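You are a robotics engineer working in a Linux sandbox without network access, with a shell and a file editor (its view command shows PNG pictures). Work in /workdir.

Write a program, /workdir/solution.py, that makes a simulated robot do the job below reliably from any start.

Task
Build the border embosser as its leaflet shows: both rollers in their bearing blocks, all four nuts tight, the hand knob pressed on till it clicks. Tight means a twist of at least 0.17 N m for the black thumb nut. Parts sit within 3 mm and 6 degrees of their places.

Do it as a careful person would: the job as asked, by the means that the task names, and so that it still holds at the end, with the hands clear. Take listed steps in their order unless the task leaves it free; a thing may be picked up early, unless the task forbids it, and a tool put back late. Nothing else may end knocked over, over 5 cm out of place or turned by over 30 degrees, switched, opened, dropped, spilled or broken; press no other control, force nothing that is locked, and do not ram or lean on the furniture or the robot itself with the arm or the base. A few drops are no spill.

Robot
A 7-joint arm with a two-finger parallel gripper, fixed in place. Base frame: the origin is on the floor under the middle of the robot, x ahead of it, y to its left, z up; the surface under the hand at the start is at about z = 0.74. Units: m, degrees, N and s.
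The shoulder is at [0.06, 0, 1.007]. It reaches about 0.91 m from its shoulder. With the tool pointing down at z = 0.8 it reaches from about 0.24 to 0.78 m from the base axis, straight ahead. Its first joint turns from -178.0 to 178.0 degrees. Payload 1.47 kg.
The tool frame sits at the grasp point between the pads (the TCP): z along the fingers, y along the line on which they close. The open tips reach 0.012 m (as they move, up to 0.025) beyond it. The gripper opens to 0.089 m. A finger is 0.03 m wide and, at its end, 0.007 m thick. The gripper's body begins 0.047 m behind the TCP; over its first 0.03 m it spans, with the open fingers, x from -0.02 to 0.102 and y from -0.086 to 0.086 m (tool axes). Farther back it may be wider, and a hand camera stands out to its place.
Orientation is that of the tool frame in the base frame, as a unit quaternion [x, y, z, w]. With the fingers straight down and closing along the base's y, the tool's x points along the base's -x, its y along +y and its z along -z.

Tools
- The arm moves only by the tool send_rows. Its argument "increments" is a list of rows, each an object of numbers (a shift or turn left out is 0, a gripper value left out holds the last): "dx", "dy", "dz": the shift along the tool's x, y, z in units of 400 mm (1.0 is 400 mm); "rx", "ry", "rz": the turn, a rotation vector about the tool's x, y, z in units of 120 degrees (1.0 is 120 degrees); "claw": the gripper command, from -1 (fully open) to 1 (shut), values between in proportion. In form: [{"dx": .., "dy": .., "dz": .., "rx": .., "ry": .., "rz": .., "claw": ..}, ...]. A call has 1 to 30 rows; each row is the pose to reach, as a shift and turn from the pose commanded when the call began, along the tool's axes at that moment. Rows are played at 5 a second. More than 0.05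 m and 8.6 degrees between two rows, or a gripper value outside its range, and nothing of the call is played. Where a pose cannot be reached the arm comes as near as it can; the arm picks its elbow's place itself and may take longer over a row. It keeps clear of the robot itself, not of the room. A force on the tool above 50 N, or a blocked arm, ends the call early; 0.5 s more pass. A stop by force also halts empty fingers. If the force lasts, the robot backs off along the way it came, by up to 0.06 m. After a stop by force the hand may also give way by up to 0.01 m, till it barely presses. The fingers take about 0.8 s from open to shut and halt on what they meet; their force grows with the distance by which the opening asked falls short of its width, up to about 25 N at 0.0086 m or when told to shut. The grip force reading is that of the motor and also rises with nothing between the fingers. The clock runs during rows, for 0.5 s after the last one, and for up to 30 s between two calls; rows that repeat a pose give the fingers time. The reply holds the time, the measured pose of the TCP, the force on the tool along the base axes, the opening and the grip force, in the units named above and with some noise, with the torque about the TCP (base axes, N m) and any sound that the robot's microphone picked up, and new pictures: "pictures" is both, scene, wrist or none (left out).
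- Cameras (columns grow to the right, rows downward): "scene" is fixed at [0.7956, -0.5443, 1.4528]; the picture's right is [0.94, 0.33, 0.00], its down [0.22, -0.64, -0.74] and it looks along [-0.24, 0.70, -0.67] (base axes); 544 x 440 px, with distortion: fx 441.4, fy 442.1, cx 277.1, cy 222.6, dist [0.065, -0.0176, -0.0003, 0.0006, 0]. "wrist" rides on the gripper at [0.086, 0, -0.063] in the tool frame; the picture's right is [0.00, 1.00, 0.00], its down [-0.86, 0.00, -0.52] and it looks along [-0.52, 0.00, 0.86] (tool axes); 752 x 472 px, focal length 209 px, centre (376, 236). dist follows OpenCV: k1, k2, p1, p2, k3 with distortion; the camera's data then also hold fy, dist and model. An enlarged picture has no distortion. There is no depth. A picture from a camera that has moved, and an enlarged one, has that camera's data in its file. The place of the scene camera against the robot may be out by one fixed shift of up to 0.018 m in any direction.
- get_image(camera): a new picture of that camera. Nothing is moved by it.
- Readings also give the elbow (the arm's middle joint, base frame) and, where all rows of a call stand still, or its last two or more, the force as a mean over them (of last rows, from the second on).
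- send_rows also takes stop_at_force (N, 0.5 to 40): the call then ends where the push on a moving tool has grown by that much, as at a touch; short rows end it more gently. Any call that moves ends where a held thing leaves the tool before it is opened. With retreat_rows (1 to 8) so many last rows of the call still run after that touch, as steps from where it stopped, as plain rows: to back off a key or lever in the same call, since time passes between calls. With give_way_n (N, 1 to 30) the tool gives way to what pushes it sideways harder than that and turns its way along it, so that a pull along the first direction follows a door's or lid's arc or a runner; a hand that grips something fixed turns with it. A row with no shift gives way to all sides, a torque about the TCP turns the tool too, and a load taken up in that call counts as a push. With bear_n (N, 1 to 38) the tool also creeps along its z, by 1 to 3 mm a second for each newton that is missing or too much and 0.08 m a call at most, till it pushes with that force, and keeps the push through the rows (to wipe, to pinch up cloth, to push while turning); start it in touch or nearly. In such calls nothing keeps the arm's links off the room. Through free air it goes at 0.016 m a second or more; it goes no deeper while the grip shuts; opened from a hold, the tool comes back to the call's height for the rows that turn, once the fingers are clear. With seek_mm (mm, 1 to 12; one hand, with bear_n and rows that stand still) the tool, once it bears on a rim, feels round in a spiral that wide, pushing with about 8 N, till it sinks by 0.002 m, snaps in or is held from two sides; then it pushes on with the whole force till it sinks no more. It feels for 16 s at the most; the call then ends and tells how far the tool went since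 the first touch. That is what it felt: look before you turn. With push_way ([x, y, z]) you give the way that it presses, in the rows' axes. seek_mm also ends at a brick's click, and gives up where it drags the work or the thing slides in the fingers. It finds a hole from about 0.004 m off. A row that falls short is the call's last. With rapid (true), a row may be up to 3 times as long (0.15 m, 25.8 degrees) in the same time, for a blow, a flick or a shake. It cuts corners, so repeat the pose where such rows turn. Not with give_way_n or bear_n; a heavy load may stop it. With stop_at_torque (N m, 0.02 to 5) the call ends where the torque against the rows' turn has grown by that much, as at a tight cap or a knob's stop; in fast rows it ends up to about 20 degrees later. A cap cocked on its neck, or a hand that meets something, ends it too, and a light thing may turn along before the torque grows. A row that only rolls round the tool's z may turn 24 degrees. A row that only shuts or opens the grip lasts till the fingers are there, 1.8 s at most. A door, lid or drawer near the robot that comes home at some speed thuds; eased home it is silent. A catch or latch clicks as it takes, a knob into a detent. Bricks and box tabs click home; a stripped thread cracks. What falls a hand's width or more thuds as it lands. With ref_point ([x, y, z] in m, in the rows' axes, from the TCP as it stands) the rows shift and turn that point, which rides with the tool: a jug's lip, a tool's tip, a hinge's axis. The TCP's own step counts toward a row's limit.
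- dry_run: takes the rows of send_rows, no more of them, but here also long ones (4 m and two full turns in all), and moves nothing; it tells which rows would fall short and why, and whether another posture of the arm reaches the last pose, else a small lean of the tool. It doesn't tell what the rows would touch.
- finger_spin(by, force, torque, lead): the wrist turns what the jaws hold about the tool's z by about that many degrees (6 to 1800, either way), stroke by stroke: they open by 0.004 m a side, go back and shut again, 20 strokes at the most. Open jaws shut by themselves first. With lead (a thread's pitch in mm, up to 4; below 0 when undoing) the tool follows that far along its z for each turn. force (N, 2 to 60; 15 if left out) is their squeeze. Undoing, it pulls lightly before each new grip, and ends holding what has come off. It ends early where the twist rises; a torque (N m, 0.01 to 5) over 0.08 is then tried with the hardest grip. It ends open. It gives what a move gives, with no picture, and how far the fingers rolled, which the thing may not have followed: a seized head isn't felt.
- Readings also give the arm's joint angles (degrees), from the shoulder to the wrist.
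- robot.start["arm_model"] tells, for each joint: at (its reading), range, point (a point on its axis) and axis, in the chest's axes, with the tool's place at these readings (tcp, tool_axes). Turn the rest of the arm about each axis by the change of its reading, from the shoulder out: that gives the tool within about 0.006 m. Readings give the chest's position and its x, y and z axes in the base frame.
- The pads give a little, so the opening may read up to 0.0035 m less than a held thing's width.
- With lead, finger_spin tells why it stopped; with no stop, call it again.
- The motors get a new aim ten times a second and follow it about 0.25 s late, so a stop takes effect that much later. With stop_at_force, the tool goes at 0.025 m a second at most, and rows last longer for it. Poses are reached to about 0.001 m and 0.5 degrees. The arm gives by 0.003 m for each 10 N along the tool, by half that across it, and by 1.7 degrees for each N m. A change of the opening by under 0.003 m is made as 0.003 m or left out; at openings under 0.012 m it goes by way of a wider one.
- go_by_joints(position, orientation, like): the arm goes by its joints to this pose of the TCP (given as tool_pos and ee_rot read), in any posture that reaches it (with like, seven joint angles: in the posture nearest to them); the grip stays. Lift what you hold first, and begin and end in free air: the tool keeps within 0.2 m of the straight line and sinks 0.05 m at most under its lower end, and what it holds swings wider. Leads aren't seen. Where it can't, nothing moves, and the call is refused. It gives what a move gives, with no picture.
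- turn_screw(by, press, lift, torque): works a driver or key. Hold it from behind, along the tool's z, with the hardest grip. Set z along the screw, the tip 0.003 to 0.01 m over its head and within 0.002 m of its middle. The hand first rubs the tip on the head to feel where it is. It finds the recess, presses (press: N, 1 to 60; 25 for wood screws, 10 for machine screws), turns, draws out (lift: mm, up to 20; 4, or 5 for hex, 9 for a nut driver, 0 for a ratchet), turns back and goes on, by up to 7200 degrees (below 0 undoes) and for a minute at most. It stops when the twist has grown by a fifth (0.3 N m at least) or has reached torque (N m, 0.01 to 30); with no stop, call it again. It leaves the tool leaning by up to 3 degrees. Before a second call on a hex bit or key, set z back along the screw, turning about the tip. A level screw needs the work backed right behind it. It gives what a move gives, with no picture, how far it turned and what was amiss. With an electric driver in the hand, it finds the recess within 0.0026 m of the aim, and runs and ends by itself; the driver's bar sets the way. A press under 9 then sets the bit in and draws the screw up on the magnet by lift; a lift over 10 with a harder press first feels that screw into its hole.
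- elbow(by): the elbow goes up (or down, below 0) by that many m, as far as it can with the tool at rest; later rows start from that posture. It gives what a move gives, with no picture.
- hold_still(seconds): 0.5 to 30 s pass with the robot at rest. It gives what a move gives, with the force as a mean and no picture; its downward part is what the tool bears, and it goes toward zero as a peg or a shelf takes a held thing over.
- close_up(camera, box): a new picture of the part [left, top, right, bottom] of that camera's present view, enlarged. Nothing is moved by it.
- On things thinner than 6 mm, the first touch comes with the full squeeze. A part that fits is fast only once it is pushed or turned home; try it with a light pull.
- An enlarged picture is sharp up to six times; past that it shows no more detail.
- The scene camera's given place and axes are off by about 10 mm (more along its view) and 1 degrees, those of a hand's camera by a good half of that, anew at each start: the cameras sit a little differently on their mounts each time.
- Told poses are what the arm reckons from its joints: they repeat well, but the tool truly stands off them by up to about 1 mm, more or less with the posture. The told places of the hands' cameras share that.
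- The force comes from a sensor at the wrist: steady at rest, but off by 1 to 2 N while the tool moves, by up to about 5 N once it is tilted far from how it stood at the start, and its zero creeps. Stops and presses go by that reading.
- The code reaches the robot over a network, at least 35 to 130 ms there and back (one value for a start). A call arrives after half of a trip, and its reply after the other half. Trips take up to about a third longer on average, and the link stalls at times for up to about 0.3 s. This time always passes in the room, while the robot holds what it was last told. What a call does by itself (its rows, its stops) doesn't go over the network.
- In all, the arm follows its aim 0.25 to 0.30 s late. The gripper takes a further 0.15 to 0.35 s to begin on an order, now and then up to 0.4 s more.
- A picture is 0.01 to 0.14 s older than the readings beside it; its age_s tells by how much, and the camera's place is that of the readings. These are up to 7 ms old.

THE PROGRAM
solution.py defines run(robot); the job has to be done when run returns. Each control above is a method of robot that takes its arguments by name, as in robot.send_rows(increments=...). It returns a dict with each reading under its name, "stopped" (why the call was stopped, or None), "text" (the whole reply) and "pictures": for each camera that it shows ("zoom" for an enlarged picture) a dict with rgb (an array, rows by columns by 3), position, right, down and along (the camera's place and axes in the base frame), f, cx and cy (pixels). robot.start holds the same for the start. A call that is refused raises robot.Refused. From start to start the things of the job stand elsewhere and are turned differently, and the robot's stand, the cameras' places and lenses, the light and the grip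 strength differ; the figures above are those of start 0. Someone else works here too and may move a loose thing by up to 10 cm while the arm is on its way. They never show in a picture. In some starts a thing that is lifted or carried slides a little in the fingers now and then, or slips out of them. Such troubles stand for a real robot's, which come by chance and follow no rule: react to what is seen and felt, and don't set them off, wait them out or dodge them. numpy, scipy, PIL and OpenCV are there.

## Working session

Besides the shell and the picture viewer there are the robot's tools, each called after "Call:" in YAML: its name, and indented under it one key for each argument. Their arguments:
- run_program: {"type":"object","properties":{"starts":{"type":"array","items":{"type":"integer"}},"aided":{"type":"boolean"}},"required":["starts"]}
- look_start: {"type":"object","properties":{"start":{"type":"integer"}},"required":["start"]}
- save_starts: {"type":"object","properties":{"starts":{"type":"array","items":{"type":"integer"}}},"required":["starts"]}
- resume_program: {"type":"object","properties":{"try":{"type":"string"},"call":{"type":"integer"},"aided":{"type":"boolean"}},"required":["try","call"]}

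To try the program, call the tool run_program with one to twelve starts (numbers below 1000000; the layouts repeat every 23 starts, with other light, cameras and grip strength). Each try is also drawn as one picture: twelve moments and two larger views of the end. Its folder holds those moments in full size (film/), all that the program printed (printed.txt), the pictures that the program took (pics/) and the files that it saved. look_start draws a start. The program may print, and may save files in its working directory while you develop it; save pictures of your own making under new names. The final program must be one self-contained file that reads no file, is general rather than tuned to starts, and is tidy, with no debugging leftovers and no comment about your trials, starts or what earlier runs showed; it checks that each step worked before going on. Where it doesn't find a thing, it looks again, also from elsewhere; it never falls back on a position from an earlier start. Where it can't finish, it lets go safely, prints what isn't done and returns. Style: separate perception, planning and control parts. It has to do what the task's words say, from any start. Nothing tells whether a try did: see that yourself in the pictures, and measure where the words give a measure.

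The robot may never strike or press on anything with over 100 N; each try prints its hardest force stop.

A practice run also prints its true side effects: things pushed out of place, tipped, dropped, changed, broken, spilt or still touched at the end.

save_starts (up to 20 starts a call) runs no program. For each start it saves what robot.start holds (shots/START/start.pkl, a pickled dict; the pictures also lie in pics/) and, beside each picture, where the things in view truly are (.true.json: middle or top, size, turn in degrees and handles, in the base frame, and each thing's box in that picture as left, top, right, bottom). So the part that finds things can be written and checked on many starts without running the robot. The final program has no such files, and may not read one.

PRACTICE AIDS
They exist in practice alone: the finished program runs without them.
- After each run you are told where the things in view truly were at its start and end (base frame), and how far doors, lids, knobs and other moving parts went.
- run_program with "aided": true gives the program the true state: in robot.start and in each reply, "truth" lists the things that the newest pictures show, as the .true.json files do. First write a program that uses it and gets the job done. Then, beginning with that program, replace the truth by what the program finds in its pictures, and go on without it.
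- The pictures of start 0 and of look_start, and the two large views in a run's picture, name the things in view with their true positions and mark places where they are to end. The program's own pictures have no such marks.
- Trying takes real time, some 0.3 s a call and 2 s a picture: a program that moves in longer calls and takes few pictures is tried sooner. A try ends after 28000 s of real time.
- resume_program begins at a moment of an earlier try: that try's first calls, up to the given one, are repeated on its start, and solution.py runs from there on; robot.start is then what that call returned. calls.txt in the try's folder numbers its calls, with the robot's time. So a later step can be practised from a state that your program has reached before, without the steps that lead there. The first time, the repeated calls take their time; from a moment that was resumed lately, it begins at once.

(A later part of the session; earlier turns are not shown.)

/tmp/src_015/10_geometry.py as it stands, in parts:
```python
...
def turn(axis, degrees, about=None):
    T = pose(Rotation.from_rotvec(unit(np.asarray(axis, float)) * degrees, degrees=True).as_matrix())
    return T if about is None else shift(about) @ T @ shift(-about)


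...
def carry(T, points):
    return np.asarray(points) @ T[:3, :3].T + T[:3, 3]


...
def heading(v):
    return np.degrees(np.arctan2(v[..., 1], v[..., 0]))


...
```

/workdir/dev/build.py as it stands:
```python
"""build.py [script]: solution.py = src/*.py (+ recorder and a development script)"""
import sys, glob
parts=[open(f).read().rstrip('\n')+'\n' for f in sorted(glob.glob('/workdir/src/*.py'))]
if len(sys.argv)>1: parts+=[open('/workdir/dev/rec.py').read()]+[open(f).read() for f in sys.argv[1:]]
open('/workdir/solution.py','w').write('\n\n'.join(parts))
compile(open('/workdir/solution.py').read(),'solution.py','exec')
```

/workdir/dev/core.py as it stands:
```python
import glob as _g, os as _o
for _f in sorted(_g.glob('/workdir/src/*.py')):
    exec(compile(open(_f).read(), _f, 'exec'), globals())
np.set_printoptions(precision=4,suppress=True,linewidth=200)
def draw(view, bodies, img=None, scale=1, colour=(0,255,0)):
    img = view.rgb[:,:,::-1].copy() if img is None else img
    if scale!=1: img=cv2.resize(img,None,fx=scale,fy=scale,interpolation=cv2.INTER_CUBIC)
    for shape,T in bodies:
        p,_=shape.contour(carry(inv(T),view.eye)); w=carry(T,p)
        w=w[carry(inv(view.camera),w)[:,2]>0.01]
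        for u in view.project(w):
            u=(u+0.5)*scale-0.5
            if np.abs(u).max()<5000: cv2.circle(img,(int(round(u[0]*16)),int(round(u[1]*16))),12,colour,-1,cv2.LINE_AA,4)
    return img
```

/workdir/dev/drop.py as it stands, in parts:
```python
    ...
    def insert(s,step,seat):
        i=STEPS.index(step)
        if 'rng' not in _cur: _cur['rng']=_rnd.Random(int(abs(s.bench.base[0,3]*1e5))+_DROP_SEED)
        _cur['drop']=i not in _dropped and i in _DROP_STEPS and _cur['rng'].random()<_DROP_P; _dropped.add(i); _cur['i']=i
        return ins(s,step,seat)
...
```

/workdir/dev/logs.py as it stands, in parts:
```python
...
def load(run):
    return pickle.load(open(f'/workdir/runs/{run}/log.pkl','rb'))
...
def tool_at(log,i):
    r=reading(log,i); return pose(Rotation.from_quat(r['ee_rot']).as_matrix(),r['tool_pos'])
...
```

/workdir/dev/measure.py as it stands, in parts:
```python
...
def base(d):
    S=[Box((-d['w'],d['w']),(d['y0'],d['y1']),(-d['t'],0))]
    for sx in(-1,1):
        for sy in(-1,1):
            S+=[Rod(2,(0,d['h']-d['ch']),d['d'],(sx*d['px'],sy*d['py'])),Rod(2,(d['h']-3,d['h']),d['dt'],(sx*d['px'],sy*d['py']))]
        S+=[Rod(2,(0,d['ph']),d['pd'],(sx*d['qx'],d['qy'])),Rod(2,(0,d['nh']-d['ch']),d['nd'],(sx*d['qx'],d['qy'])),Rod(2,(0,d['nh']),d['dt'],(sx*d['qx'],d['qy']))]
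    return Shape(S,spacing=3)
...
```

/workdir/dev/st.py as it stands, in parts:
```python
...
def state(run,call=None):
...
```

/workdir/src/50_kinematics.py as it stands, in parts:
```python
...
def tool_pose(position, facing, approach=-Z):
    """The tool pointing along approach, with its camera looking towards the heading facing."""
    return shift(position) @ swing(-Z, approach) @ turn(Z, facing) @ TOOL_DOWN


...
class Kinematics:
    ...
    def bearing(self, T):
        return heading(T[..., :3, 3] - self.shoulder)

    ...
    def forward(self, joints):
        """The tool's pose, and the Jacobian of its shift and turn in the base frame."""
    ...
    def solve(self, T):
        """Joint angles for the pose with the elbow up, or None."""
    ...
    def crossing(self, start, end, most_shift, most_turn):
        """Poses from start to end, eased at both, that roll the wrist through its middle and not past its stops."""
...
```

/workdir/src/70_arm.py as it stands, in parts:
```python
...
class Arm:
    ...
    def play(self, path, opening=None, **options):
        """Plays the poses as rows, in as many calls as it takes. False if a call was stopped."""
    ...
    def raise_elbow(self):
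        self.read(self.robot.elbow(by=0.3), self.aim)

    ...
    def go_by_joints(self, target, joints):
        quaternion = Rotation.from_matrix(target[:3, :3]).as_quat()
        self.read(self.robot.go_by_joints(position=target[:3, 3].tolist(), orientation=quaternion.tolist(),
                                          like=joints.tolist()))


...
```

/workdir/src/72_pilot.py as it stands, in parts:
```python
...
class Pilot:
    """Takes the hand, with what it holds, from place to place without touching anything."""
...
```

```bash
cd /workdir && ls runs/025_start12 && sed -n 495,560p runs/025_start12/calls.txt | cut -c1-230; cat dev/logs.py; cat dev/st.py; cat dev/trace.py; cat dev/drop.py; cat dev/mkresume.py
```

```text
calls.txt
film
film.png
log.pkl
pics
printed.txt
solution.py
states.pkl
trace.txt
495 1180.6 s close_up
496 1180.7 s close_up
497 1183.7 s send_rows
498 1183.8 s close_up
499 1185.8 s send_rows
500 1185.9 s close_up
501 1194.6 s send_rows
502 1194.7 s close_up
503 1197.3 s send_rows
504 1197.4 s close_up
505 1199.7 s send_rows
506 1199.7 s close_up
507 1202.4 s send_rows
508 1202.5 s close_up
509 1223.5 s send_rows
510 1223.6 s close_up
511 1224.8 s send_rows
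512 1227.2 s send_rows
513 1228.8 s send_rows
514 1230.4 s send_rows
515 1232.9 s elbow
516 1235.9 s send_rows
517 1239.3 s send_rows
518 1240.8 s elbow
519 1241.8 s send_rows
520 1242.7 s send_rows
521 1243.9 s elbow
522 1244.9 s send_rows
523 1245.7 s send_rows
524 1246.7 s elbow
525 1247.7 s send_rows
526 1248.5 s send_rows
527 1249.5 s elbow
528 1250.5 s send_rows
529 1251.3 s send_rows
530 1252.4 s elbow
531 1253.4 s send_rows
532 1254.2 s send_rows
533 1255.2 s elbow
534 1256.2 s send_rows
535 1257.0 s send_rows
536 1258.1 s elbow
537 1259.1 s send_rows
538 1259.9 s send_rows
539 1260.9 s elbow
540 1261.9 s send_rows
541 1262.8 s send_rows
542 1263.8 s elbow
543 1264.8 s send_rows
544 1265.6 s send_rows
545 1272.2 s send_rows
546 1277.8 s send_rows
547 1279.2 s send_rows
548 1280.5 s send_rows
549 1283.5 s send_rows
import pickle, cv2, numpy as np
from core import *
def load(run):
    return pickle.load(open(f'/workdir/runs/{run}/log.pkl','rb'))
def pic(log,i,cam=None):
    ps=log[i][2]['pictures']; p=ps[cam] if cam else next(iter(ps.values()))
    return {**p,'rgb':cv2.imdecode(p['rgb'],1)}
def reading(log,i):
    while 'tool_pos' not in log[i][2]: i-=1
    return log[i][2]
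def tool_at(log,i):
    r=reading(log,i); return pose(Rotation.from_quat(r['ee_rot']).as_matrix(),r['tool_pos'])
def view(log,i,white=None):
    r=reading(log,i); T=tool_at(log,i)
    v=View(pic(log,i,'wrist' if i==0 else None),T,[(Shape(finger_solids(r['grip_width'])+PALM_SOLIDS[:1],spacing=50),T)])
    v.white=white if white is not None else white_point(View(pic(log,0,'wrist')))
    return v
def tagged(log,tag): return [view(log,i) for i,e in enumerate(log) if e[2].get('tag')==tag]
def show(T): e=untwist(T); return '%s mm %s deg'%((e[:3]*1000).round(2),np.degrees(e[3:]).round(2))
from logs import *
KINDS={k.name:k for k in Scout.KINDS}
def state(run,call=None):
    st=pickle.load(open(f'/workdir/runs/{run}/states.pkl','rb'))
    if call is None: return sorted(st)
    s=st[max(k for k in st if k<=call)]
    b=Bench(s['base']); b.mat,b.fixed=s['mat'],s['fixed']
    if s.get('board'): lo,hi,T=s['board']; b.leaflet=T@shift((lo[0]+hi[0])/2+0.004,lo[1],0)
    else: b.leaflet=s.get('leaflet')
    b.loose=[Part(KINDS[e[0]],*e[1:]) for e in s['loose']]; b.done=[STEPS[i] for i in s['done']]
    return b,Mounting(*s['mount']),s['white']
import traceback as _tb, os as _os
_real_run=run
def _show(T): e=untwist(T); return '%s %s'%((e[:3]*1000).round(1),np.degrees(e[3:]).round(1))
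def _install(r,out):
    def say(*a): out('%4d %6.0f'%(r.n,next(e[2]['time_s'] for e in r.log[::-1] if 'time_s' in e[2])),*a)
    def wrap_(cls,name,before=None,after=None):
        f=getattr(cls,name)
        def g(self,*a,**k):
            c=before(self,*a,**k) if before else None
            try: o=f(self,*a,**k)
            except Exception as e:
                if not getattr(e,'_said',0): say('!!',name,type(e).__name__,e); e._said=1
                raise
            if after: after(self,o,c,*a,**k)
            return o
        setattr(cls,name,g)
    def rd(s,o,c,reply,aim=None):
        if s.stopped or reply.get('heard'): say('      stop:',str(s.stopped)[:110],'| heard',reply.get('heard'),'F',s.force,'w',s.opening)
    wrap_(Arm,'read',after=rd)
    wrap_(Arm,'spin',after=lambda s,o,c,*a:say('   spin',a,s.reply.get('fingers rolled'),s.reply.get('strokes'),s.joints,s.reply['moment']))
    wrap_(Pilot,'unwind',lambda s:say('   go_round (unwind)',s.arm.joints))
    wrap_(Pilot,'travel',lambda s,*a:r.n,lambda s,o,c,t,*a:sum(e[0]=='send_rows' for e in r.log[c+1:])>2 and say('   go_round: long travel',r.n-c,s.arm.joints))
    wrap_(Scout,'feel_post',after=lambda s,o,c:say('post top',o,s.arm.force,'mount',_show(s.eyes.mounting.error)))
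    wrap_(Scout,'survey',after=lambda s,o,c:say('survey',_show(s.eyes.mounting.error),s.bench.base[:3,3],[(p.kind.name[:5],round(float(p.belief),2)) for p in s.bench.loose[-3:]],len(s.bench.loose)))
    wrap_(Bench,'take_stock',after=lambda s,o,c,f:len(f)<15 and say('   stock',[(p.kind.name[:5],round(float(p.belief),2),(carry(inv(s.base),p.middle)*1000).round().tolist(),round(angle_between(p.pose[:3,2],Z))) for p in f[:5]]))
    wrap_(Scout,'look_again',after=lambda s,o,c,p:say('   look_again',o and ('%.2f'%o.belief,_show(inv(p.pose)@o.pose))))
    wrap_(Scout,'look_at_base',lambda s,*a:s.bench.base,lambda s,o,c,*a:say('      base',_show(inv(c)@s.bench.base),'%.2f'%_last['fit'].support,'z %.1f'%(s.bench.base[2,3]*1000)))
    wrap_(Scout,'look_into_hand',lambda s:s.pilot.held.pose,lambda s,o,c:say('   in hand',_show(s.pilot.held.pose@shift(s.pilot.held.kind.shape.centre)@inv(c@shift(s.pilot.held.kind.shape.centre))),((s.pilot.held.kind.middle(s.pilot.held.pose)-s.pilot.held.kind.middle(c))*1000).round(1),'%.2f'%_last['part'].belief))
    wrap_(Scout,'look_at_seat',after=lambda s,o,c,st:say('   seat',o and ('%.2f'%o.belief,_show(inv(s.bench.base@st.seat)@o.pose))))
    def tk(s,part,goal,t):
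        a,b=t.start@t.grasp.tool,t.end@t.grasp.tool
        say('   take',(carry(inv(s.bench.base),part.middle)*1000).round(),'cost %.0f lean %.0f/%.0f roll %.0f/%.0f'%(t.cost,angle_between(a[:3,2],-Z),angle_between(b[:3,2],-Z),s.kinematics.roll(a),s.kinematics.roll(b)),(t.grasp.tool[:3,3]*1000).round())
    wrap_(Fitter,'take',tk,lambda s,o,c,*a:say('   held w %.1f'%(s.arm.opening*1000),s.arm.force))
    wrap_(Fitter,'insert',after=lambda s,o,c,st,seat:say('   inserted',_show(inv(s.bench.base@seat)@s.pilot.load.pose),s.arm.force,s.arm.joints))
    wrap_(Fitter,'feel_for_hole',lambda s,w:say('   SEEK from',(carry(inv(s.bench.base),s.pilot.load.pose[:3,3])*1000).round(1)),lambda s,o,c,w:say('   SEEK to',(carry(inv(s.bench.base),s.pilot.load.pose[:3,3])*1000).round(1),s.arm.reply['text'][-260:].replace('\n',' ')))
    wrap_(Fitter,'nudge',lambda s,p:say('   !! nudge',p.kind.name))
    global plan_nudge
    def pn(k,o,p,a,f=plan_nudge):
        n=f(k,o,p,a); say('   !! nudge plan',n and (n.drags,(n.offset*1000).round(),round(angle_between(n.start[:3,2],-Z)))); return n
    plan_nudge=pn
    wrap_(Scout,'search_assembly',after=lambda s,o,c,k:say('   !! strays',[(round(float(p.belief),2),(carry(inv(s.bench.base),p.middle)*1000).round().tolist(),round(angle_between(p.pose[:3,2],Z))) for p in o]))
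    wrap_(Fitter,'press_till_click',lambda s,st:say('   knob before',(carry(inv(s.bench.base),s.pilot.load.pose[:3,3])*1000).round(1),s.clicked),lambda s,o,c,st:say('   knob after',(carry(inv(s.bench.base),s.pilot.load.pose[:3,3])*1000).round(1),s.arm.force))
    wrap_(Fitter,'lay_down',lambda s,e:say('   lay_down',(carry(inv(s.bench.base),e[:3,3])*1000).round()))
    def step(s,st):
        import resource; say('STEP',STEPS.index(st),st.kind.name,'rss %d'%(resource.getrusage(0).ru_maxrss//1024))
        b=s.bench; m=s.pilot.eyes.mounting
        if not s.pilot.held: _states[r.n]=dict(base=b.base,mat=b.mat,fixed=b.fixed,leaflet=b.leaflet,loose=[(p.kind.name,p.pose,p.belief,p.way_out) for p in b.loose],done=[STEPS.index(d) for d in b.done],mount=(m.told,m.error,m.offset),white=s.pilot.eyes.white,astray=s.astray,offered=s.offered and STEPS.index(s.offered),start=r.log[0][2] if not _states else None,pose=s.pilot.arm.pose)
    wrap_(Job,'carry_out',step)
    global fit_shape,best_fit,likeliest_turn
    def lt(v,p,o,f=likeliest_turn):
        q=f(v,p,o)
        if q is not p and p.belief>.5: say('   stock: turned',p.kind.name,'%.2f -> %.2f'%(p.belief,q.belief),len(v))
        return q
    likeliest_turn=lt
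    def rem(f,key):
        def g(*a,**k): _last[key]=o=f(*a,**k); return o
        return g
    fit_shape,best_fit=rem(fit_shape,'fit'),rem(best_fit,'part')
_last={}; _states={}
def run(robot):
    r=Recorder(robot); f=open('trace.txt','w')
    _install(r,lambda *a:print(*a,file=f,flush=True))
    try: _real_run(r)
    except Exception: _tb.print_exc(file=f); print(_tb.format_exc()[-600:])
    finally: r.save(); _pk.dump(_states,open('states.pkl','wb')); f.close()
import random as _rnd
_DROP_P=0.4; _DROP_SEED=2; _DROP_STEPS=range(2,19)
_dropped=set(); _cur={}
def _hook():
    ins,trav=Fitter.insert,Pilot.travel
    def insert(s,step,seat):
        i=STEPS.index(step)
        if 'rng' not in _cur: _cur['rng']=_rnd.Random(int(abs(s.bench.base[0,3]*1e5))+_DROP_SEED)
        _cur['drop']=i not in _dropped and i in _DROP_STEPS and _cur['rng'].random()<_DROP_P; _dropped.add(i); _cur['i']=i
        return ins(s,step,seat)
    def travel(s,target,opening=None):
        if s.held and _cur.pop('drop',False):
            rng=_cur['rng']; way=unit((s.arm.pose-target)[:3,3]*[1,1,0]); d=rng.uniform(0.0,0.075)
            T=shift(way*d+Z*rng.uniform(0,0.012))@target@turn(Z,rng.uniform(-1,1)*d*300)
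            trav(s,T if s.kinematics.reaches(T) else target)
            print('DROP step',_cur['i'],'call',s.arm.robot.n,(carry(inv(s.bench.base),s.load.middle)*1000).round())
            s.arm.play([s.arm.aim]*3,s.arm.opening+0.008); s.arm.glide(shift(0,0,.03)@s.arm.aim); s.arm.set_fingers(0)
            s.check_grip()
        return trav(s,target,opening)
    Fitter.insert,Pilot.travel=insert,travel
    Job.TRIES=6
_hook()
"""mkresume.py RUN CALL [extra scripts]: builds solution.py that goes on from the state saved at that call"""
import sys, pickle, base64, zlib, subprocess
run,call=sys.argv[1],int(sys.argv[2])
st=pickle.load(open(f'/workdir/runs/{run}/states.pkl','rb'))
s=dict(st[call]); start=next(v['start'] for v in st.values() if v['start'])
s['start']={k:v for k,v in start.items() if k not in('pictures','text')}
s['start']['pictures']={'wrist':{k:v for k,v in start['pictures']['wrist'].items() if k!='rgb'}}
blob=base64.b64encode(zlib.compress(pickle.dumps(s))).decode()
open('/tmp/resume.py','w').write('''
import base64 as _b64, zlib as _zl
_S=_pk.loads(_zl.decompress(_b64.b64decode(%r)))
_N0=%d
def _resume(r):
    s=_S; s['start']['pictures']['wrist']['rgb']=np.zeros((472,752,3),np.uint8)+128
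    r.start=s['start']; r.log[0]=('start',{},r._pack(r.start)); r.n=_N0
    r.log+=[('pad',{},{})]*_N0
    job=Job(r); p=job.pilot
    p.eyes.mounting=Mounting(*s['mount']); p.eyes.white=s['white']
    p.arm.read(r.hold_still(seconds=0.5))
    b=p.bench=Bench(s['base']); b.mat,b.fixed=s['mat'],s['fixed']
    if s.get('board'): lo,hi,T=s['board']; b.leaflet=T@shift((lo[0]+hi[0])/2+0.004,lo[1],0)
    else: b.leaflet=s.get('leaflet')
    kinds={k.name:k for k in Scout.KINDS}
    b.loose=[Part(kinds[e[0]],*e[1:]) for e in s['loose']]; b.done=[STEPS[i] for i in s['done']]
    job.astray=s['astray']; job.offered=None if s.get('offered') is None else STEPS[s['offered']]
    return job
def _real_run(r):
    job=_resume(r)
    if '_script' in globals(): return _script(job)
    Scout.survey=lambda self:None
    job.work()
'''%(blob,call))
subprocess.run(['python3','/workdir/dev/build.py','/workdir/dev/trace.py','/tmp/resume.py']+sys.argv[3:])
```

```bash
cd /workdir && grep -n "" runs/025_start12/trace.txt | tail -110 | cut -c1-250
```

```text
153: 363    634    look_again ('0.94', '[-0.1  0.1  0.1] [-0.  0. -0.]')
154: 367    640    held w 15.2 [0.6 0.2 0.6]
155: 370    645       base [0.7 0.3 0.3] [-0.1 -0.1  0. ] 0.80 z 760.7
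156: 370    645    in hand [ 1.3 -0.4  0. ] [-0.1 -0.6 -0. ] [ 1.  -0.3 -0. ] 0.85
157: 375    652    inserted [-0.3 -0.2 -0.9] [-0.1  0.1  0.3] [0.5 0.1 0.6] [ 22.   17.1  -0.6 121.4  -5.3  21.   10.7]
158: 380    656       base [ 0.3 -0.3  0.1] [-0.1 -0.1 -0. ] 0.80 z 760.8
159: 380    656    seat ('0.72', '[ 0.  -0.1 -0.7] [-0.3  0.4 -0. ]')
160: 380    656 STEP 13 bridge rss 598
161: 380    656    take [-271. -178.    2.] cost 6 lean 0/0 roll -77/73 [ 0.  0. 28.]
162: 382    662    look_again ('0.88', '[-0.4  0.2 -0.7] [ 0. -0. -0.]')
163: 386    669    held w 24.0 [ 0.4 -0.4 -0.9]
164: 390    677       base [-0.4 -0.1 -0.2] [ 0.1  0.  -0. ] 0.80 z 760.5
165: 390    677    in hand [ 0.7 -0.7  0. ] [-0.4 -0.  -0.1] [ 0.7 -0.5  0. ] 0.76
166: 395    684    inserted [-0.  -0.  -0.5] [-0.1  0.  -0. ] [ 0.6 -0.1 -0.4] [31.  28.1 -4.1 94.9  2.2 56.7 71.4]
167: 400    688       base [0.2 0.2 0.5] [ 0.  -0.1 -0.1] 0.77 z 761.0
168: 400    688    seat ('0.77', '[-0.  -0.6 -1.2] [-0.1  0.2 -0.1]')
169: 400    688 STEP 14 thumb nut rss 598
170: 400    688    take [ 168. -204.   -8.] cost 0 lean 0/0 roll -0/3 [ 0.  0. 28.]
171: 402    692    look_again ('0.88', '[0.7 0.  0.3] [0. 0. 0.]')
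172: 406    699    held w 24.4 [ 0.4 -0.3  0.3]
173: 409    702       base [-0.9 -0.5 -1.2] [0.1 0.3 0. ] 0.76 z 759.8
174: 409    702    in hand [-0.1 -0.4 -0.1] [-1.1  0.7 -0. ] [ 0.1  0.  -0.2] 0.92
175: 416    711    inserted [0.4 0.1 7. ] [ 0.3 -0.1 -0.1] [ 0.7 -0.3  0.5] [ 24.   20.2   9.  104.5  -1.7  56.    3.5]
176: 421    714       base [ 0.1 -0.4  0.2] [-0.1 -0.  -0.1] 0.78 z 760.0
177: 421    714    seat ('0.85', '[0.1 0.2 5.7] [-0.2 -0.1 -0. ]')
178: 424    747    spin (360, 0.24, np.float64(0.3)) 360.0 4 [ 22.4  20.2  11.5 104.5  -4.8  56.1   3.1] [0.03, 0.07, -0.01]
179: 426    777    spin (360, 0.24, np.float64(0.3)) 360.0 4 [ 20.9  19.8  12.9 105.3  -4.7  55.2   3.2] [-0.01, 0.05, 0.0]
180: 428    807    spin (360, 0.24, np.float64(0.3)) 360.0 4 [ 20.5  20.3  13.6 104.4  -5.3  56.3   3.6] [0.0, 0.07, 0.0]
181: 430    837    spin (360, 0.24, np.float64(0.3)) 360.0 4 [ 20.   20.3  14.  104.7  -5.3  55.8   3.6] [0.0, 0.09, -0.01]
182: 432    867    spin (360, 0.24, np.float64(0.3)) 360.0 4 [ 19.9  20.   14.2 105.2  -5.6  55.3   3.7] [0.0, 0.14, -0.03]
183: 434    896    spin (360, 0.24, np.float64(0.20931139456921838)) 360.0 4 [ 19.7  20.3  14.3 105.   -5.4  55.3   3.5] [0.03, 0.1, -0.01]
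184: 436    912       stop: the twist at the wrist rose to the torque asked for | heard None F [ 0.65 -0.32  0.32] w 0.0352
185: 436    912    spin (360, 0.24, np.float64(0.03)) 40.0 2 [ 18.4  20.3  16.  105.1  -6.5  55.3  -7.9] [0.01, 0.09, -0.01]
186: 439    913       base [-0.4  0.5  0.2] [0.1 0.1 0. ] 0.78 z 760.2
187: 439    913    seat ('0.82', '[ 0.2  0.3 -0.5] [-0.1 -0.1  0. ]')
188: 439    913 STEP 15 thumb nut rss 598
189: 439    913    take [ 247. -165.   -6.] cost 0 lean 0/0 roll -2/-7 [ 0.  0. 28.]
190: 441    919    look_again ('0.91', '[ 0.4 -0.4  0.3] [ 0. -0. -0.]')
191: 445    926    held w 23.2 [ 0.6 -0.3  0.1]
192: 448    929       base [ 1.   0.1 -0.1] [-0.2 -0.4  0.2] 0.77 z 760.1
193: 448    929    in hand [-0.   0.1  0. ] [0.3 0.6 0. ] [0.2 0.  0. ] 0.92
194: 453    936    inserted [-0.1 -0.3  6.8] [-0.4 -0.  -0.3] [ 0.8 -0.6  0.3] [16.9 38.2  9.3 76.5 -6.5 66.4 -2.9]
195: 458    940       base [0.1 0.2 0.4] [ 0.3 -0.1 -0. ] 0.80 z 760.5
196: 458    940    seat ('0.85', '[-0.1  0.2  4.9] [ 0.   0.2 -0. ]')
197: 461    972    spin (360, 0.24, np.float64(0.3)) 360.0 4 [17.3 37.   8.4 78.3 -5.7 64.5  2.6] [0.06, 0.1, -0.02]
198: 463   1001    spin (360, 0.24, np.float64(0.3)) 360.0 4 [17.  37.5  8.5 77.6 -5.1 65.1  2.7] [0.08, 0.11, -0.03]
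199: 465   1031    spin (360, 0.24, np.float64(0.3)) 360.0 4 [17.4 36.9  8.2 78.5 -5.8 64.2  3.1] [0.08, 0.03, -0.03]
200: 467   1060    spin (360, 0.24, np.float64(0.3)) 360.0 4 [17.5 37.   8.2 78.6 -5.7 64.   3.4] [0.11, 0.07, -0.03]
201: 469   1090    spin (360, 0.24, np.float64(0.2731107508674429)) 360.0 4 [17.5 37.1  8.1 78.4 -5.8 64.3  3.3] [0.07, 0.05, -0.03]
202: 471   1126    spin (360, 0.24, np.float64(0.03)) 360.0 5 [17.5 37.5  8.2 77.6 -5.7 65.1  3. ] [0.09, 0.04, -0.03]
203: 473   1140       stop: the twist at the wrist rose to the torque asked for | heard None F [ 0.11 -0.65  0.5 ] w 0.0352
204: 473   1140    spin (360, 0.24, np.float64(0.03)) 1.0 2 [19.8 36.9  5.  78.3 -3.8 64.4 19.7] [0.09, 0.04, -0.04]
205: 476   1141       base [-0.1  0.1 -0.1] [ 0.   0.3 -0.1] 0.80 z 760.4
206: 476   1141    seat ('0.85', '[-0.5  0.1 -1. ] [-0.4  0.2  0. ]')
207: 476   1141 STEP 16 thumb nut rss 598
208: 476   1141    take [175. -75.  -7.] cost 1 lean 0/0 roll -5/-26 [ 0.  0. 28.]
209: 478   1146    look_again None
210: 478   1146 !! take Setback the thumb nut is not where it was
211: 478   1146 STEP 16 thumb nut rss 598
212: 482   1150    stock: turned thumb nut 0.60 -> 0.72 2
213: 482   1150    stock: turned thumb nut 0.57 -> 0.69 2
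214: 482   1150    stock: turned thumb nut 0.55 -> 0.70 2
215: 482   1150    stock [('thumb', 0.74, [160.0, -10.0, -8.0], 0), ('thumb', 0.72, [219.0, -253.0, -8.0], 90), ('thumb', 0.13, [49.0, 111.0, -7.0], 49), ('thumb', 0.0, [-90.0, -22.0, -9.0], 49)]
216: 482   1150    take [160. -10.  -8.] cost 1 lean 0/0 roll 2/-26 [ 0.  0. 28.]
217: 484   1162    look_again ('0.91', '[0.  0.1 0.7] [ 0. -0.  0.]')
218: 488   1169    held w 24.4 [ 0.  -0.6  0.5]
219: 492   1177 !! travel Setback the thumb nut slipped out of the fingers
220: 492   1177 STEP 16 thumb nut rss 598
221: 496   1180       base [-0.8 -0.6 -0.7] [-0.3  0.1  0.2] 0.78 z 759.8
222: 496   1180    seat None
223: 500   1186    stock: turned thumb nut 0.62 -> 0.66 1
224: 500   1186    stock: turned thumb nut 0.55 -> 0.54 2
225: 508   1202    !! strays [(0.39, [-38.0, -31.0, 52.0], 114), (0.4, [-41.0, -36.0, 61.0], 67), (0.39, [35.0, -36.0, 57.0], 107)]
226: 508   1202    stock [('thumb', 0.75, [103.0, 108.0, -9.0], 90), ('thumb', 0.66, [218.0, -251.0, -6.0], 90), ('thumb', 0.3, [81.0, -32.0, 9.0], 107), ('thumb', 0.0, [-135.0, -26.0, -12.0], 49), ('thumb', 0.0, [143.0, 12.0, -3.0], 75)]
227: 508   1202    take [ 218. -251.   -6.] cost 57 lean 60/30 roll -42/-70 [-15.   0.  22.]
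228: 510   1224    look_again ('0.83', '[-0.4 -0.3  0.4] [1.7 0.  0. ]')
229: 514   1230    held w 23.2 [0.4 0.3 0.1]
230: 515   1233    go_round (unwind) [ 104.6  -36.9 -126.1  134.4   97.2   26.2 -162.4]
231: 517   1239 !! unwind Refused it found no way there; nothing moved
232: 517   1239 STEP 16 thumb nut rss 660
233: 517   1239    lay_down [ 169. -196.   -9.]
234: 518   1241    go_round (unwind) [ 104.3   16.3 -120.4  112.8   14.3   76.1  -12.9]
235: 520   1243 !! unwind Refused it found no way there; nothing moved
236: 520   1243 STEP 16 thumb nut rss 660
237: 520   1243    lay_down [ 169. -196.   -9.]
238: 521   1244    go_round (unwind) [ 118.6   11.5 -132.7  113.     8.7   75.1   -8.3]
239: 523   1246 !! unwind Refused it found no way there; nothing moved
240: 523   1246 STEP 16 thumb nut rss 660
241: 523   1246    lay_down [ 169. -196.   -9.]
242: 524   1247    go_round (unwind) [ 117.6   11.3 -132.9  112.9    8.5   75.    -8.4]
243: 526   1248 !! unwind Refused it found no way there; nothing moved
244: 526   1248    lay_down [ 169. -196.   -9.]
245: 527   1250    go_round (unwind) [ 116.5   11.  -133.1  112.8    8.2   75.    -8.5]
246: 529   1251 !! unwind Refused it found no way there; nothing moved
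247: 529   1251    lay_down [ 169. -196.   -9.]
248: 530   1252    go_round (unwind) [ 115.2   10.8 -133.5  112.7    8.    75.    -8.5]
249: 532   1254 !! unwind Refused it found no way there; nothing moved
250: 532   1254    lay_down [ 169. -196.   -9.]
251: 533   1255    go_round (unwind) [ 113.8   10.8 -133.9  112.7    7.9   75.    -8.6]
252: 535   1257 !! unwind Refused it found no way there; nothing moved
253: 535   1257    lay_down [ 169. -196.   -9.]
254: 536   1258    go_round (unwind) [ 112.1   10.6 -134.5  112.7    8.    74.8   -8.5]
255: 538   1260 !! unwind Refused it found no way there; nothing moved
256: 538   1260    lay_down [ 169. -196.   -9.]
257: 539   1261    go_round (unwind) [ 113.6    9.8 -137.8  112.7    6.9   74.6   -8.2]
258: 541   1263 !! unwind Refused it found no way there; nothing moved
259: 541   1263    lay_down [ 169. -196.   -9.]
260: 542   1264    go_round (unwind) [ 111.6    9.5 -138.4  112.5    6.6   74.6   -8.2]
261: 544   1266 !! unwind Refused it found no way there; nothing moved
262: 547   1279       stop: None | heard thud, thud F [-0.07 -0.71  0.95] w 0.0324
```

```bash
cd /workdir && cat dev/rec.py | head -50; cat dev/build.py; cat > /tmp/k.py <<'E'
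import sys; sys.path.insert(0,'/workdir/dev')
from logs import *
log=load('025_start12'); k=Kinematics(log[0][2])
print(k.limits)
for r in (0.3,0.35,0.4,0.45,0.5,0.55,0.6,0.65,0.7):
    for z in (0.95,1.04):
        T=tool_pose(np.array([r,0,z]),180); j=k.solve(T); print(r,z,j is not None and j.round())
for i in range(508,522):
    r=log[i][2]
    if 'joint angles' in r: print(i,log[i][0],r['joint angles'],r['tool_pos'],r['elbow'])
E
python3 /tmp/k.py
```

```text
import pickle as _pk, time as _time
np.set_printoptions(precision=4,suppress=True,linewidth=200)
class Recorder:
    """Development wrapper: logs every call and reply."""
    def __init__(s, robot):
        s._r=robot; s.start=robot.start; s.Refused=robot.Refused; s.log=[('start',{},s._pack(robot.start))]; s.n=0
    def _pack(s,o):
        o=dict(o); o['pictures']={c:{**p,'rgb':cv2.imencode('.png',p['rgb'],[cv2.IMWRITE_PNG_COMPRESSION,1])[1]} for c,p in (o.get('pictures') or {}).items()}
        return o
    def __getattr__(s,name):
        def call(**kw):
            o=getattr(s._r,name)(**kw); s.n+=1; s.log.append((name,kw,s._pack(o))); return o
        return call
    def save(s): _pk.dump(s.log,open('log.pkl','wb'))
"""build.py [script]: solution.py = src/*.py (+ recorder and a development script)"""
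import sys, glob
parts=[open(f).read().rstrip('\n')+'\n' for f in sorted(glob.glob('/workdir/src/*.py'))]
if len(sys.argv)>1: parts+=[open('/workdir/dev/rec.py').read()]+[open(f).read() for f in sys.argv[1:]]
open('/workdir/solution.py','w').write('\n\n'.join(parts))
compile(open('/workdir/solution.py').read(),'solution.py','exec')
[[-175.  175.]
 [-116.  118.]
 [-175.  175.]
 [  -3.  181.]
 [-175.  175.]
 [ -95.  178.]
 [-175.  175.]]
0.3 0.95 [  0. -48.  -0. 158.  -0.  70.   0.]
0.3 1.04 [  0. -48.  -0. 144.  -0.  85.   0.]
0.35 0.95 [  0. -36.  -0. 151.  -0.  64.   0.]
0.35 1.04 [  0. -38.  -0. 138.  -0.  80.   0.]
0.4 0.95 [  0. -24.  -0. 143.  -0.  61.   0.]
0.4 1.04 [  0. -27.  -0. 131.  -0.  76.   0.]
0.45 0.95 [  0. -14.  -0. 135.  -0.  60.   0.]
0.45 1.04 [  0. -17.  -0. 123.  -0.  75.   0.]
0.5 0.95 [  0.  -5.  -0. 125.  -0.  60.   0.]
0.5 1.04 [  0.  -8.  -0. 113.  -0.  74.   0.]
0.55 0.95 [  0.   5.  -0. 114.  -0.  61.   0.]
0.55 1.04 [  0.   2.  -0. 102.  -0.  75.   0.]
0.6 0.95 [  0.  14.  -0. 102.  -0.  64.   0.]
0.6 1.04 [ 0. 12. -0. 90. -0. 78.  0.]
0.65 0.95 [ 0. 24. -0. 88. -0. 68.  0.]
0.65 1.04 [ 0. 23.  0. 74. -0. 82.  0.]
0.7 0.95 [ 0. 36. -0. 70. -0. 74.  0.]
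0.7 1.04 [ 0. 38.  0. 51. -0. 91.  0.]
509 send_rows [75.4, -69.2, -114.5, 149.2, -9.8, -7.4, -85.7] [0.521, -0.0853, 0.7881] [0.035, -0.2851, 1.091]
511 send_rows [74.8, -69.3, -114.2, 148.0, -10.3, -4.2, -86.2] [0.5214, -0.0873, 0.7883] [0.033, -0.284, 1.0899]
512 send_rows [84.1, -72.3, -117.2, 143.6, -9.7, -9.1, -86.1] [0.5503, -0.0669, 0.7688] [0.077, -0.29, 1.073]
513 send_rows [84.1, -72.3, -117.2, 143.6, -9.7, -9.1, -86.1] [0.5502, -0.0669, 0.7688] [0.077, -0.29, 1.073]
514 send_rows [83.1, -70.4, -115.2, 144.6, -9.1, -8.4, -84.6] [0.5503, -0.0668, 0.7834] [0.0729, -0.2869, 1.0841]
515 elbow [104.6, -36.9, -126.1, 134.4, 97.2, 26.2, -162.4] [0.5502, -0.0663, 0.7836] [0.151, -0.1841, 1.2229]
516 send_rows [92.1, 26.2, -125.6, 135.6, 88.9, 71.9, -111.6] [0.5502, -0.0659, 1.0402] [0.099, 0.1032, 1.2831]
517 send_rows [75.6, 47.1, -111.8, 109.8, 42.8, 91.5, -35.7] [0.4957, -0.0662, 1.0397] [0.157, 0.1831, 1.2209]
518 elbow [104.3, 16.3, -120.4, 112.8, 14.3, 76.1, -12.9] [0.4954, -0.0664, 1.0393] [0.0902, 0.0661, 1.2961]
519 send_rows [104.2, 16.4, -120.4, 112.7, 14.5, 76.2, -13.0] [0.4953, -0.0661, 1.04] [0.09, 0.0669, 1.296]
520 send_rows [103.5, 16.3, -120.7, 112.8, 14.4, 76.2, -13.1] [0.4939, -0.0753, 1.0399] [0.091, 0.0661, 1.296]
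521 elbow [118.6, 11.5, -132.7, 113.0, 8.7, 75.1, -8.3] [0.494, -0.0749, 1.04] [0.0832, 0.0389, 1.301]
```

```bash
cd /workdir && cat > dev/exp_wind.py <<'E'
def run(robot):
    p=Pilot(robot); a=p.arm; k=p.kinematics
    def P(r,b,z=1.04): return tool_pose(carry(turn(Z,b),(r,0,z)),b+180)
    def goj(T,like):
        try: a.go_by_joints(T,np.array(like,float)); return 'ok'
        except robot.Refused as e: return str(e)[:30]
    def rows(T): a.play(k.crossing(a.aim,T,0.04,7.5))
    b=-8
    for like in ([112,11,-134,112.7,8,75,-8],[-128,11,134,112.7,-8,75,8],[50,-15,-60,112.7,-8,75,8],[-120,-20,120,112.7,8,75,8],[100,-25,-110,112.7,-8,75,8],[160,8,-168,112.7,0,75,0]):
        for method in ('joints','rows'):
            rows(P(0.5,b)); print('wind',like[:3],goj(P(0.5,b),like),a.joints)
            if method=='joints':
                for r in (0.5,0.6,0.4):
                    o=goj(P(r,b),k.solve(P(r,b))); print('   joints',r,o,a.joints)
                    if o=='ok': break
            else:
                for n in range(3):
                    rows(P(0.68 if a.joints[1]>0 else 0.36,b)); j=a.joints; a.raise_elbow(); print('   rows',j,a.joints,a.stopped)
                    if abs(a.joints[2])<35: break
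E
python3 dev/build.py dev/exp_wind.py
```

```text
(no output)
```

Call:
run_program:
  starts: [12]
  aided: true

```text
start 12: the program ran to its end; ended at 129 s after 59 calls; force stops 0; side effects: none; picture: runs/026_start12/film.png
truly, at the start (base frame, m): black bearing block middle [0.387, 0.56, 0.758], turned 22.0 degrees; black bearing block middle [0.262, 0.489, 0.758], turned 143.0 degrees; white bearing block middle [0.421, 0.491, 0.761], turned -45.0 degrees; white bearing block middle [0.371, 0.412, 0.761], turned 35.0 degrees; blue bearing block middle [0.443, 0.636, 0.748], turned 38.0 degrees; blue bearing block middle [0.448, 0.331, 0.754], turned 110.0 degrees; black rubber roller middle [0.803, 0.124, 0.761], turned -135.0 degrees; gold pattern roller middle [0.759, 0.068, 0.761], turned -135.0 degrees; silver feed plate middle [0.459, 0.145, 0.753], turned 44.0 degrees; cream bridge middle [0.269, 0.339, 0.762], turned -45.0 degrees; red spacer middle [0.762, -0.1, 0.753], turned 147.0 degrees; red spacer middle [0.725, -0.049, 0.753], turned -166.0 degrees; red spacer middle [0.751, -0.014, 0.753], turned -27.0 degrees; red spacer middle [0.826, -0.125, 0.747], turned 31.0 degrees; black thumb nut middle [0.657, 0.097, 0.753], turned -90.0 degrees; black thumb nut middle [0.562, -0.059, 0.752], turned 126.0 degrees
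truly, at the end (base frame, m): black bearing block middle [0.387, 0.56, 0.758], turned 22.0 degrees; black bearing block middle [0.262, 0.489, 0.758], turned 143.0 degrees; white bearing block middle [0.421, 0.491, 0.761], turned -45.0 degrees; white bearing block middle [0.371, 0.412, 0.761], turned 35.0 degrees; blue bearing block middle [0.443, 0.636, 0.748], turned 38.0 degrees; blue bearing block middle [0.448, 0.331, 0.754], turned 110.0 degrees; black rubber roller middle [0.803, 0.124, 0.761], turned -135.0 degrees; gold pattern roller middle [0.759, 0.068, 0.761], turned -135.0 degrees; silver feed plate middle [0.459, 0.145, 0.753], turned 44.0 degrees; cream bridge middle [0.269, 0.339, 0.762], turned -45.0 degrees; red spacer middle [0.762, -0.1, 0.753], turned 147.0 degrees; red spacer middle [0.725, -0.049, 0.753], turned -166.0 degrees; red spacer middle [0.751, -0.014, 0.753], turned -27.0 degrees; red spacer middle [0.826, -0.125, 0.747], turned 31.0 degrees; black thumb nut middle [0.657, 0.097, 0.753], turned -90.0 degrees; black thumb nut middle [0.562, -0.059, 0.752], turned 126.0 degrees
  135.8   15.1   81.6  -17.9] [ 144.4   37.9 -160.8  135.9   11.8   80.7  -14.4] None
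   rows [ 149.3  -36.1 -142.4   60.8  -21.1   89.3    9.3] [ 157.3  -33.3 -157.1   61.2  -12.4   87.7    5.1] None
wind [-128, 11, 134] ok [-125.5   14.6  122.9  112.6  -12.5   76.     9.5]
   joints 0.5 ok [ -9.6  -7.4   0.5 113.    0.   74.6  -1.3]
wind [-128, 11, 134] ok [-125.8   14.9  123.1  112.8  -12.5   75.7    9.5]
   rows [-159.1  -41.4  125.7   59.9   32.1   92.5  -16. ] [-171.7  -34.   151.9   61.4   14.9   88.    -8.2] None
   rows [-144.6   43.7  148.2  135.4  -21.8   84.2   21.5] [-157.8   39.2  156.8  135.8  -14.9   81.6   14. ] None
   rows [-162.2  -38.8  133.    60.3   27.    90.9  -13.8] [-167.2  -35.7  143.4   61.    20.2   89.   -10.8] None
wind [50, -15, -60] it found no way there; nothing [-138.8   11.5  134.1  113.2   -8.7   74.8    6.3]
   joints 0.5 ok [-10.3  -7.4   1.3 113.    0.   74.5  -1.1]
wind [50, -15, -60] ok [ 48.6 -12.9 -52.3 112.8 -10.4  75.4   7.8]
   rows [ 36.3 -44.5 -32.5 135.5 -22.3  84.4  21.8] [  9.1 -36.6 -14.1 136.2  -8.5  79.7   6.9] None
wind [-120, -20, 120] ok [-116.8   19.3  117.   112.6  -17.7   77.    13.7]
   joints 0.5 ok [ -9.4  -7.5   0.4 113.   -0.1  74.5  -0.9]
wind [-120, -20, 120] ok [-116.9   19.2  116.9  112.5  -17.4   77.1   13.6]
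   rows [-157.8  -43.   121.4   59.5   35.7   93.7  -17.4] [-166.9  -35.9  142.7   61.1   20.9   89.   -11. ] None
   rows [-144.    44.1  147.7  135.5  -22.1   84.3   21.8] [-175.4   36.   169.3  136.2   -6.4   79.5    5. ] None
   rows [-164.   -37.8  136.5   60.4   24.8   90.3  -12.9] [-168.2  -35.5  145.1   61.    19.3   88.9  -10.3] None
wind [100, -25, -110] ok [ 90.  -52.7 -66.8 109.2 -47.4  95.6  37.4]
   joints 0.5 ok [ -8.1  -7.2  -1.  112.9   0.   74.6  -0.8]
wind [100, -25, -110] ok [ 90.  -52.7 -66.7 109.2 -47.5  95.7  37.3]
   rows [ 69.  -65.6 -45.1 132.2 -41.  101.5  44.6] [ -7.4 -35.   -1.7 136.   -0.9  79.3  -0.7] None
wind [160, 8, -168] ok [ 148.6    8.2 -159.2  113.2    2.9   74.4   -3.3]
   joints 0.5 ok [ -8.1  -7.4  -0.9 113.    0.   74.4  -1.1]
wind [160, 8, -168] ok [ 149.5    7.9 -160.1  113.     3.1   74.5   -3.8]
   rows [ 150.4  -35.6 -144.7   60.9  -19.9   89.     8.9] [ 158.2  -32.9 -158.6   61.5  -11.7   87.5    5. ] None
   rows [ 136.1   40.4 -154.8  136.1   16.1   81.6  -18.6] [ 142.4   38.5 -159.1  136.1   12.9   80.6  -15.1] None
   rows [ 148.7  -36.6 -141.    60.6  -22.1   89.6   10. ] [ 154.8  -34.1 -152.5   61.   -15.1   88.2    6.7] None
```

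```bash
cd /workdir && head -12 runs/026_start12/printed.txt
```

```text
wind [112, 11, -134] ok [ 109.3   14.1 -124.4  112.8   11.8   75.7  -10.9]
   joints 0.5 ok [ -8.9  -7.5  -0.2 113.1  -0.1  74.4  -0.9]
wind [112, 11, -134] ok [ 109.2   14.3 -124.5  113.    12.1   75.3  -11. ]
   rows [ 142.3  -40.8 -127.1   60.2  -31.2   92.2   13.9] [ 155.   -33.9 -153.1   61.3  -14.4   88.     6.3] None
   rows [ 137.8   39.6 -156.2  135.8   15.1   81.6  -17.9] [ 144.4   37.9 -160.8  135.9   11.8   80.7  -14.4] None
   rows [ 149.3  -36.1 -142.4   60.8  -21.1   89.3    9.3] [ 157.3  -33.3 -157.1   61.2  -12.4   87.7    5.1] None
wind [-128, 11, 134] ok [-125.5   14.6  122.9  112.6  -12.5   76.     9.5]
   joints 0.5 ok [ -9.6  -7.4   0.5 113.    0.   74.6  -1.3]
wind [-128, 11, 134] ok [-125.8   14.9  123.1  112.8  -12.5   75.7    9.5]
   rows [-159.1  -41.4  125.7   59.9   32.1   92.5  -16. ] [-171.7  -34.   151.9   61.4   14.9   88.    -8.2] None
   rows [-144.6   43.7  148.2  135.4  -21.8   84.2   21.5] [-157.8   39.2  156.8  135.8  -14.9   81.6   14. ] None
   rows [-162.2  -38.8  133.    60.3   27.    90.9  -13.8] [-167.2  -35.7  143.4   61.    20.2   89.   -10.8] None
```

```bash
cd /workdir && grep -B2 -A2 "(unwind)" runs/0[12]*/trace.txt | grep -v 025_start12 | cut -c1-190 | head -60; cat > /tmp/k.py <<'E'
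import sys; sys.path.insert(0,'/workdir/dev')
from logs import *
log=load('025_start12'); k=Kinematics(log[0][2])
r=log[520][2]; T=tool_at(log,520); b=k.bearing(T); print(b)
plain = tool_pose(carry(turn(Z, b), (0.5, 0, 1.04)), b + 180); j=k.solve(plain); print(j, Rotation.from_matrix(plain[:3,:3]).as_quat(), r['ee_rot'])
j0=np.array(r['joint angles'])
for s in np.linspace(0,1,11):
    F=k.forward(j0*(1-s)+j*s)[0]; print(round(s,1),F[:3,3].round(3))
E
python3 /tmp/k.py
```

```text
runs/017_start11/trace.txt- 377    811 STEP 15 thumb nut
runs/017_start11/trace.txt- 377    811    take [ 293. -101.   -4.] cost 1 lean 0/1 roll 4/8 [ 0.  0. 28.]
runs/017_start11/trace.txt: 381    818    go_round (unwind) [  93.5   89.  -111.1   90.1   89.   111.1  175.5]
runs/017_start11/trace.txt- 385    828    go_round: long travel 8 [ 28.9  36.9 -19.6  93.3  14.9  52.4  -5.7]
runs/017_start11/trace.txt- 386    828    look_again ('0.88', '[-0.8  0.1  0. ] [ 0. -0. -0.]')
--
runs/017_start21/trace.txt:  16     22    go_round (unwind) [ 108.   -16.2 -113.3  104.9    6.3   53.4  -56.7]
runs/017_start21/trace.txt-  20     35    go_round: long travel 5 [  11.    27.    21.9   84.7    7.8   77.  -113.3]
runs/017_start21/trace.txt-  29     57       stop: stopped in row 12: the force on the tool changed by as much as was asked; the commanded pose now lies on the r | heard None F [-0.3 -0.1  0
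--
runs/021_start21/trace.txt:  16     23    go_round (unwind) [ 111.2  -14.2 -117.7  104.9    9.4   53.6  -58.8]
runs/021_start21/trace.txt-  20     36    go_round: long travel 5 [  12.2   27.1   20.    84.1    9.2   77.6 -114.1]
runs/021_start21/trace.txt-  29     64       stop: stopped in row 13: the force on the tool changed by as much as was asked; the commanded pose now lies on the r | heard None F [-0.2 -0.3  1
--
runs/023_start6/trace.txt- 230    398    stock [('blue ', 0.91, [-195.0, -74.0, -6.0], 0), ('blue ', 0.81, [-122.0, 17.0, -6.0], 0)]
runs/023_start6/trace.txt- 230    398    take [-122.   17.   -6.] cost 8 lean 0/0 roll -4/-2 [ 0.  0. 29.]
runs/023_start6/trace.txt: 232    407    go_round (unwind) [ 47.9  30.9   2.3 100.1  -3.4  47.9  -0.7]
runs/023_start6/trace.txt- 237    417       stop: stopped in row 6: the force on the tool passed its limit at 50 N (the readings are from after the stop); the c | heard None F [0.2 0.2 0.3] 
runs/023_start6/trace.txt- 237    417 !! travel Setback the arm did not get to where it was sent
--
runs/023_start6/trace.txt- 262    448    take [-121.   17.   -7.] cost 9 lean 0/0 roll -4/-14 [ 0.  0. 29.]
runs/023_start6/trace.txt- 263    451       stop: stopped in row 8: the force on the tool passed its limit at 50 N (the readings are from after the stop); the c | heard None F [ 0.4 -0.4  1.
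runs/023_start6/trace.txt: 264    453    go_round (unwind) [45.4 31.4  5.  99.  -4.4 49.3 -0.4]
runs/023_start6/trace.txt- 268    461       stop: stopped in row 12: the force on the tool passed its limit at 50 N (the readings are from after the stop); the  | heard None F [0.3 0.5 0.7] 
runs/023_start6/trace.txt- 269    463       stop: stopped in row 6: the force on the tool passed its limit at 50 N (the readings are from after the stop); the c | heard None F [ 0.4 -0.1  0.
--
runs/023_start6/trace.txt- 581   1500 !! carry_out Setback the thumb nut could not be taken as it lay
runs/023_start6/trace.txt- 581   1500 STEP 17 thumb nut rss 306
runs/023_start6/trace.txt: 586   1523    go_round (unwind) [ 71.3 -99.7  -3.1 159.3 -16.1 113.6  40.2]
runs/023_start6/trace.txt- 590   1535    go_round: long travel 9 [ -15.4 -106.2   -5.6  164.3  -25.6  104.1   41. ]
runs/023_start6/trace.txt- 593   1540    stock [('thumb', 0.75, [174.0, -350.0, -20.0], 49), ('thumb', 0.66, [181.0, -364.0, 14.0], 49), ('thumb', 0.3, [-30.0, -429.0, 9.0], 90), ('thumb', 0
--
-9.836813080937349
[-11.1591  -7.4178  -0.0004 113.0093  -0.0061  74.4121  -1.3124] [ 0.9963 -0.0857  0.     -0.    ] [0.997, -0.076, 0.0, 0.0]
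0.0 [ 0.494 -0.075  1.039]
0.1 [ 0.494 -0.079  1.011]
0.2 [ 0.492 -0.082  0.989]
0.3 [ 0.491 -0.083  0.973]
0.4 [ 0.49  -0.083  0.966]
0.5 [ 0.491 -0.083  0.966]
0.6 [ 0.491 -0.082  0.973]
0.7 [ 0.492 -0.083  0.985]
0.8 [ 0.493 -0.084  1.002]
0.9 [ 0.493 -0.085  1.021]
1.0 [ 0.493 -0.085  1.04 ]
```

```bash
cd /workdir && ls runs | tr '\n' ' ' | cut -c1-3000; cat > /tmp/k.py <<'E'
import sys,glob,os; sys.path.insert(0,'/workdir/dev')
from st import *
seen={}
for d in sorted(glob.glob('/workdir/runs/0[12]*/states.pkl')):
    run=d.split('/')[-2]; n=int(run.split('start')[1])%23
    try: b,m,w=state(run,10**4)
    except Exception as e: continue
    seen[n]=b
for n,b in sorted(seen.items()):
    p=carry(b.base,(0,-.13,0)); print(n,round(np.hypot(*b.base[:2,3]),2),round(np.hypot(*p[:2]),2),round(float(heading(p))),round(float(heading(b.base[:3,1]))), b.mat is not None and round((b.mat@b.base[:2,1]).min()-b.base[:2,3]@b.base[:2,1],3))
E
python3 /tmp/k.py
```

```text
002_start7 003_start7 004_start0 005_start5 006_start5 007_start5 008_start5 009_start5 010_start0 010_start2 011_start1 011_start10 011_start11 011_start3 011_start4 011_start5 011_start6 011_start7 011_start8 011_start9 012_start5 013_start5 014_start0 014_start1 014_start2 014_start3 014_start4 014_start6 015_start0 015_start1 015_start10 015_start11 015_start2 015_start7 015_start8 015_start9 016_start0 017_start10 017_start11 017_start12 017_start13 017_start14 017_start15 017_start16 017_start17 017_start18 017_start19 017_start20 017_start21 018_start18 018_start19 018_start21 018_start22 019_start21 020_start21 021_start21 022_start23 022_start24 022_start25 022_start26 022_start27 022_start28 022_start29 022_start30 023_start1 023_start2 023_start3 023_start4 023_start5 023_start6 024_start0 025_start10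 025_start11 025_start12 025_start7 025_start8 025_start9 026_start12 
0 0.66 0.55 16 45 -0.242
1 0.6 0.48 18 45 -0.246
2 0.6 0.48 18 45 -0.257
3 0.62 0.5 25 50 -0.265
4 0.62 0.49 31 45 -0.244
5 0.57 0.45 29 45 -0.241
6 0.62 0.49 31 45 -0.247
7 0.65 0.53 20 46 -0.262
8 0.71 0.59 37 48 -0.252
9 0.68 0.56 27 45 -0.243
10 0.56 0.43 36 45 -0.239
11 0.66 0.53 38 44 -0.239
12 0.65 0.53 20 45 -0.251
13 0.63 0.5 25 44 -0.25
14 0.63 0.51 25 44 -0.239
15 0.57 0.44 29 45 -0.239
16 0.58 0.46 23 42 -0.26
17 0.63 0.5 26 44 -0.249
18 0.66 0.53 37 45 -0.241
19 0.56 0.43 36 45 -0.251
20 0.69 0.57 22 45 -0.242
21 0.62 0.49 31 45 -0.251
22 0.62 0.5 13 45 -0.242
```

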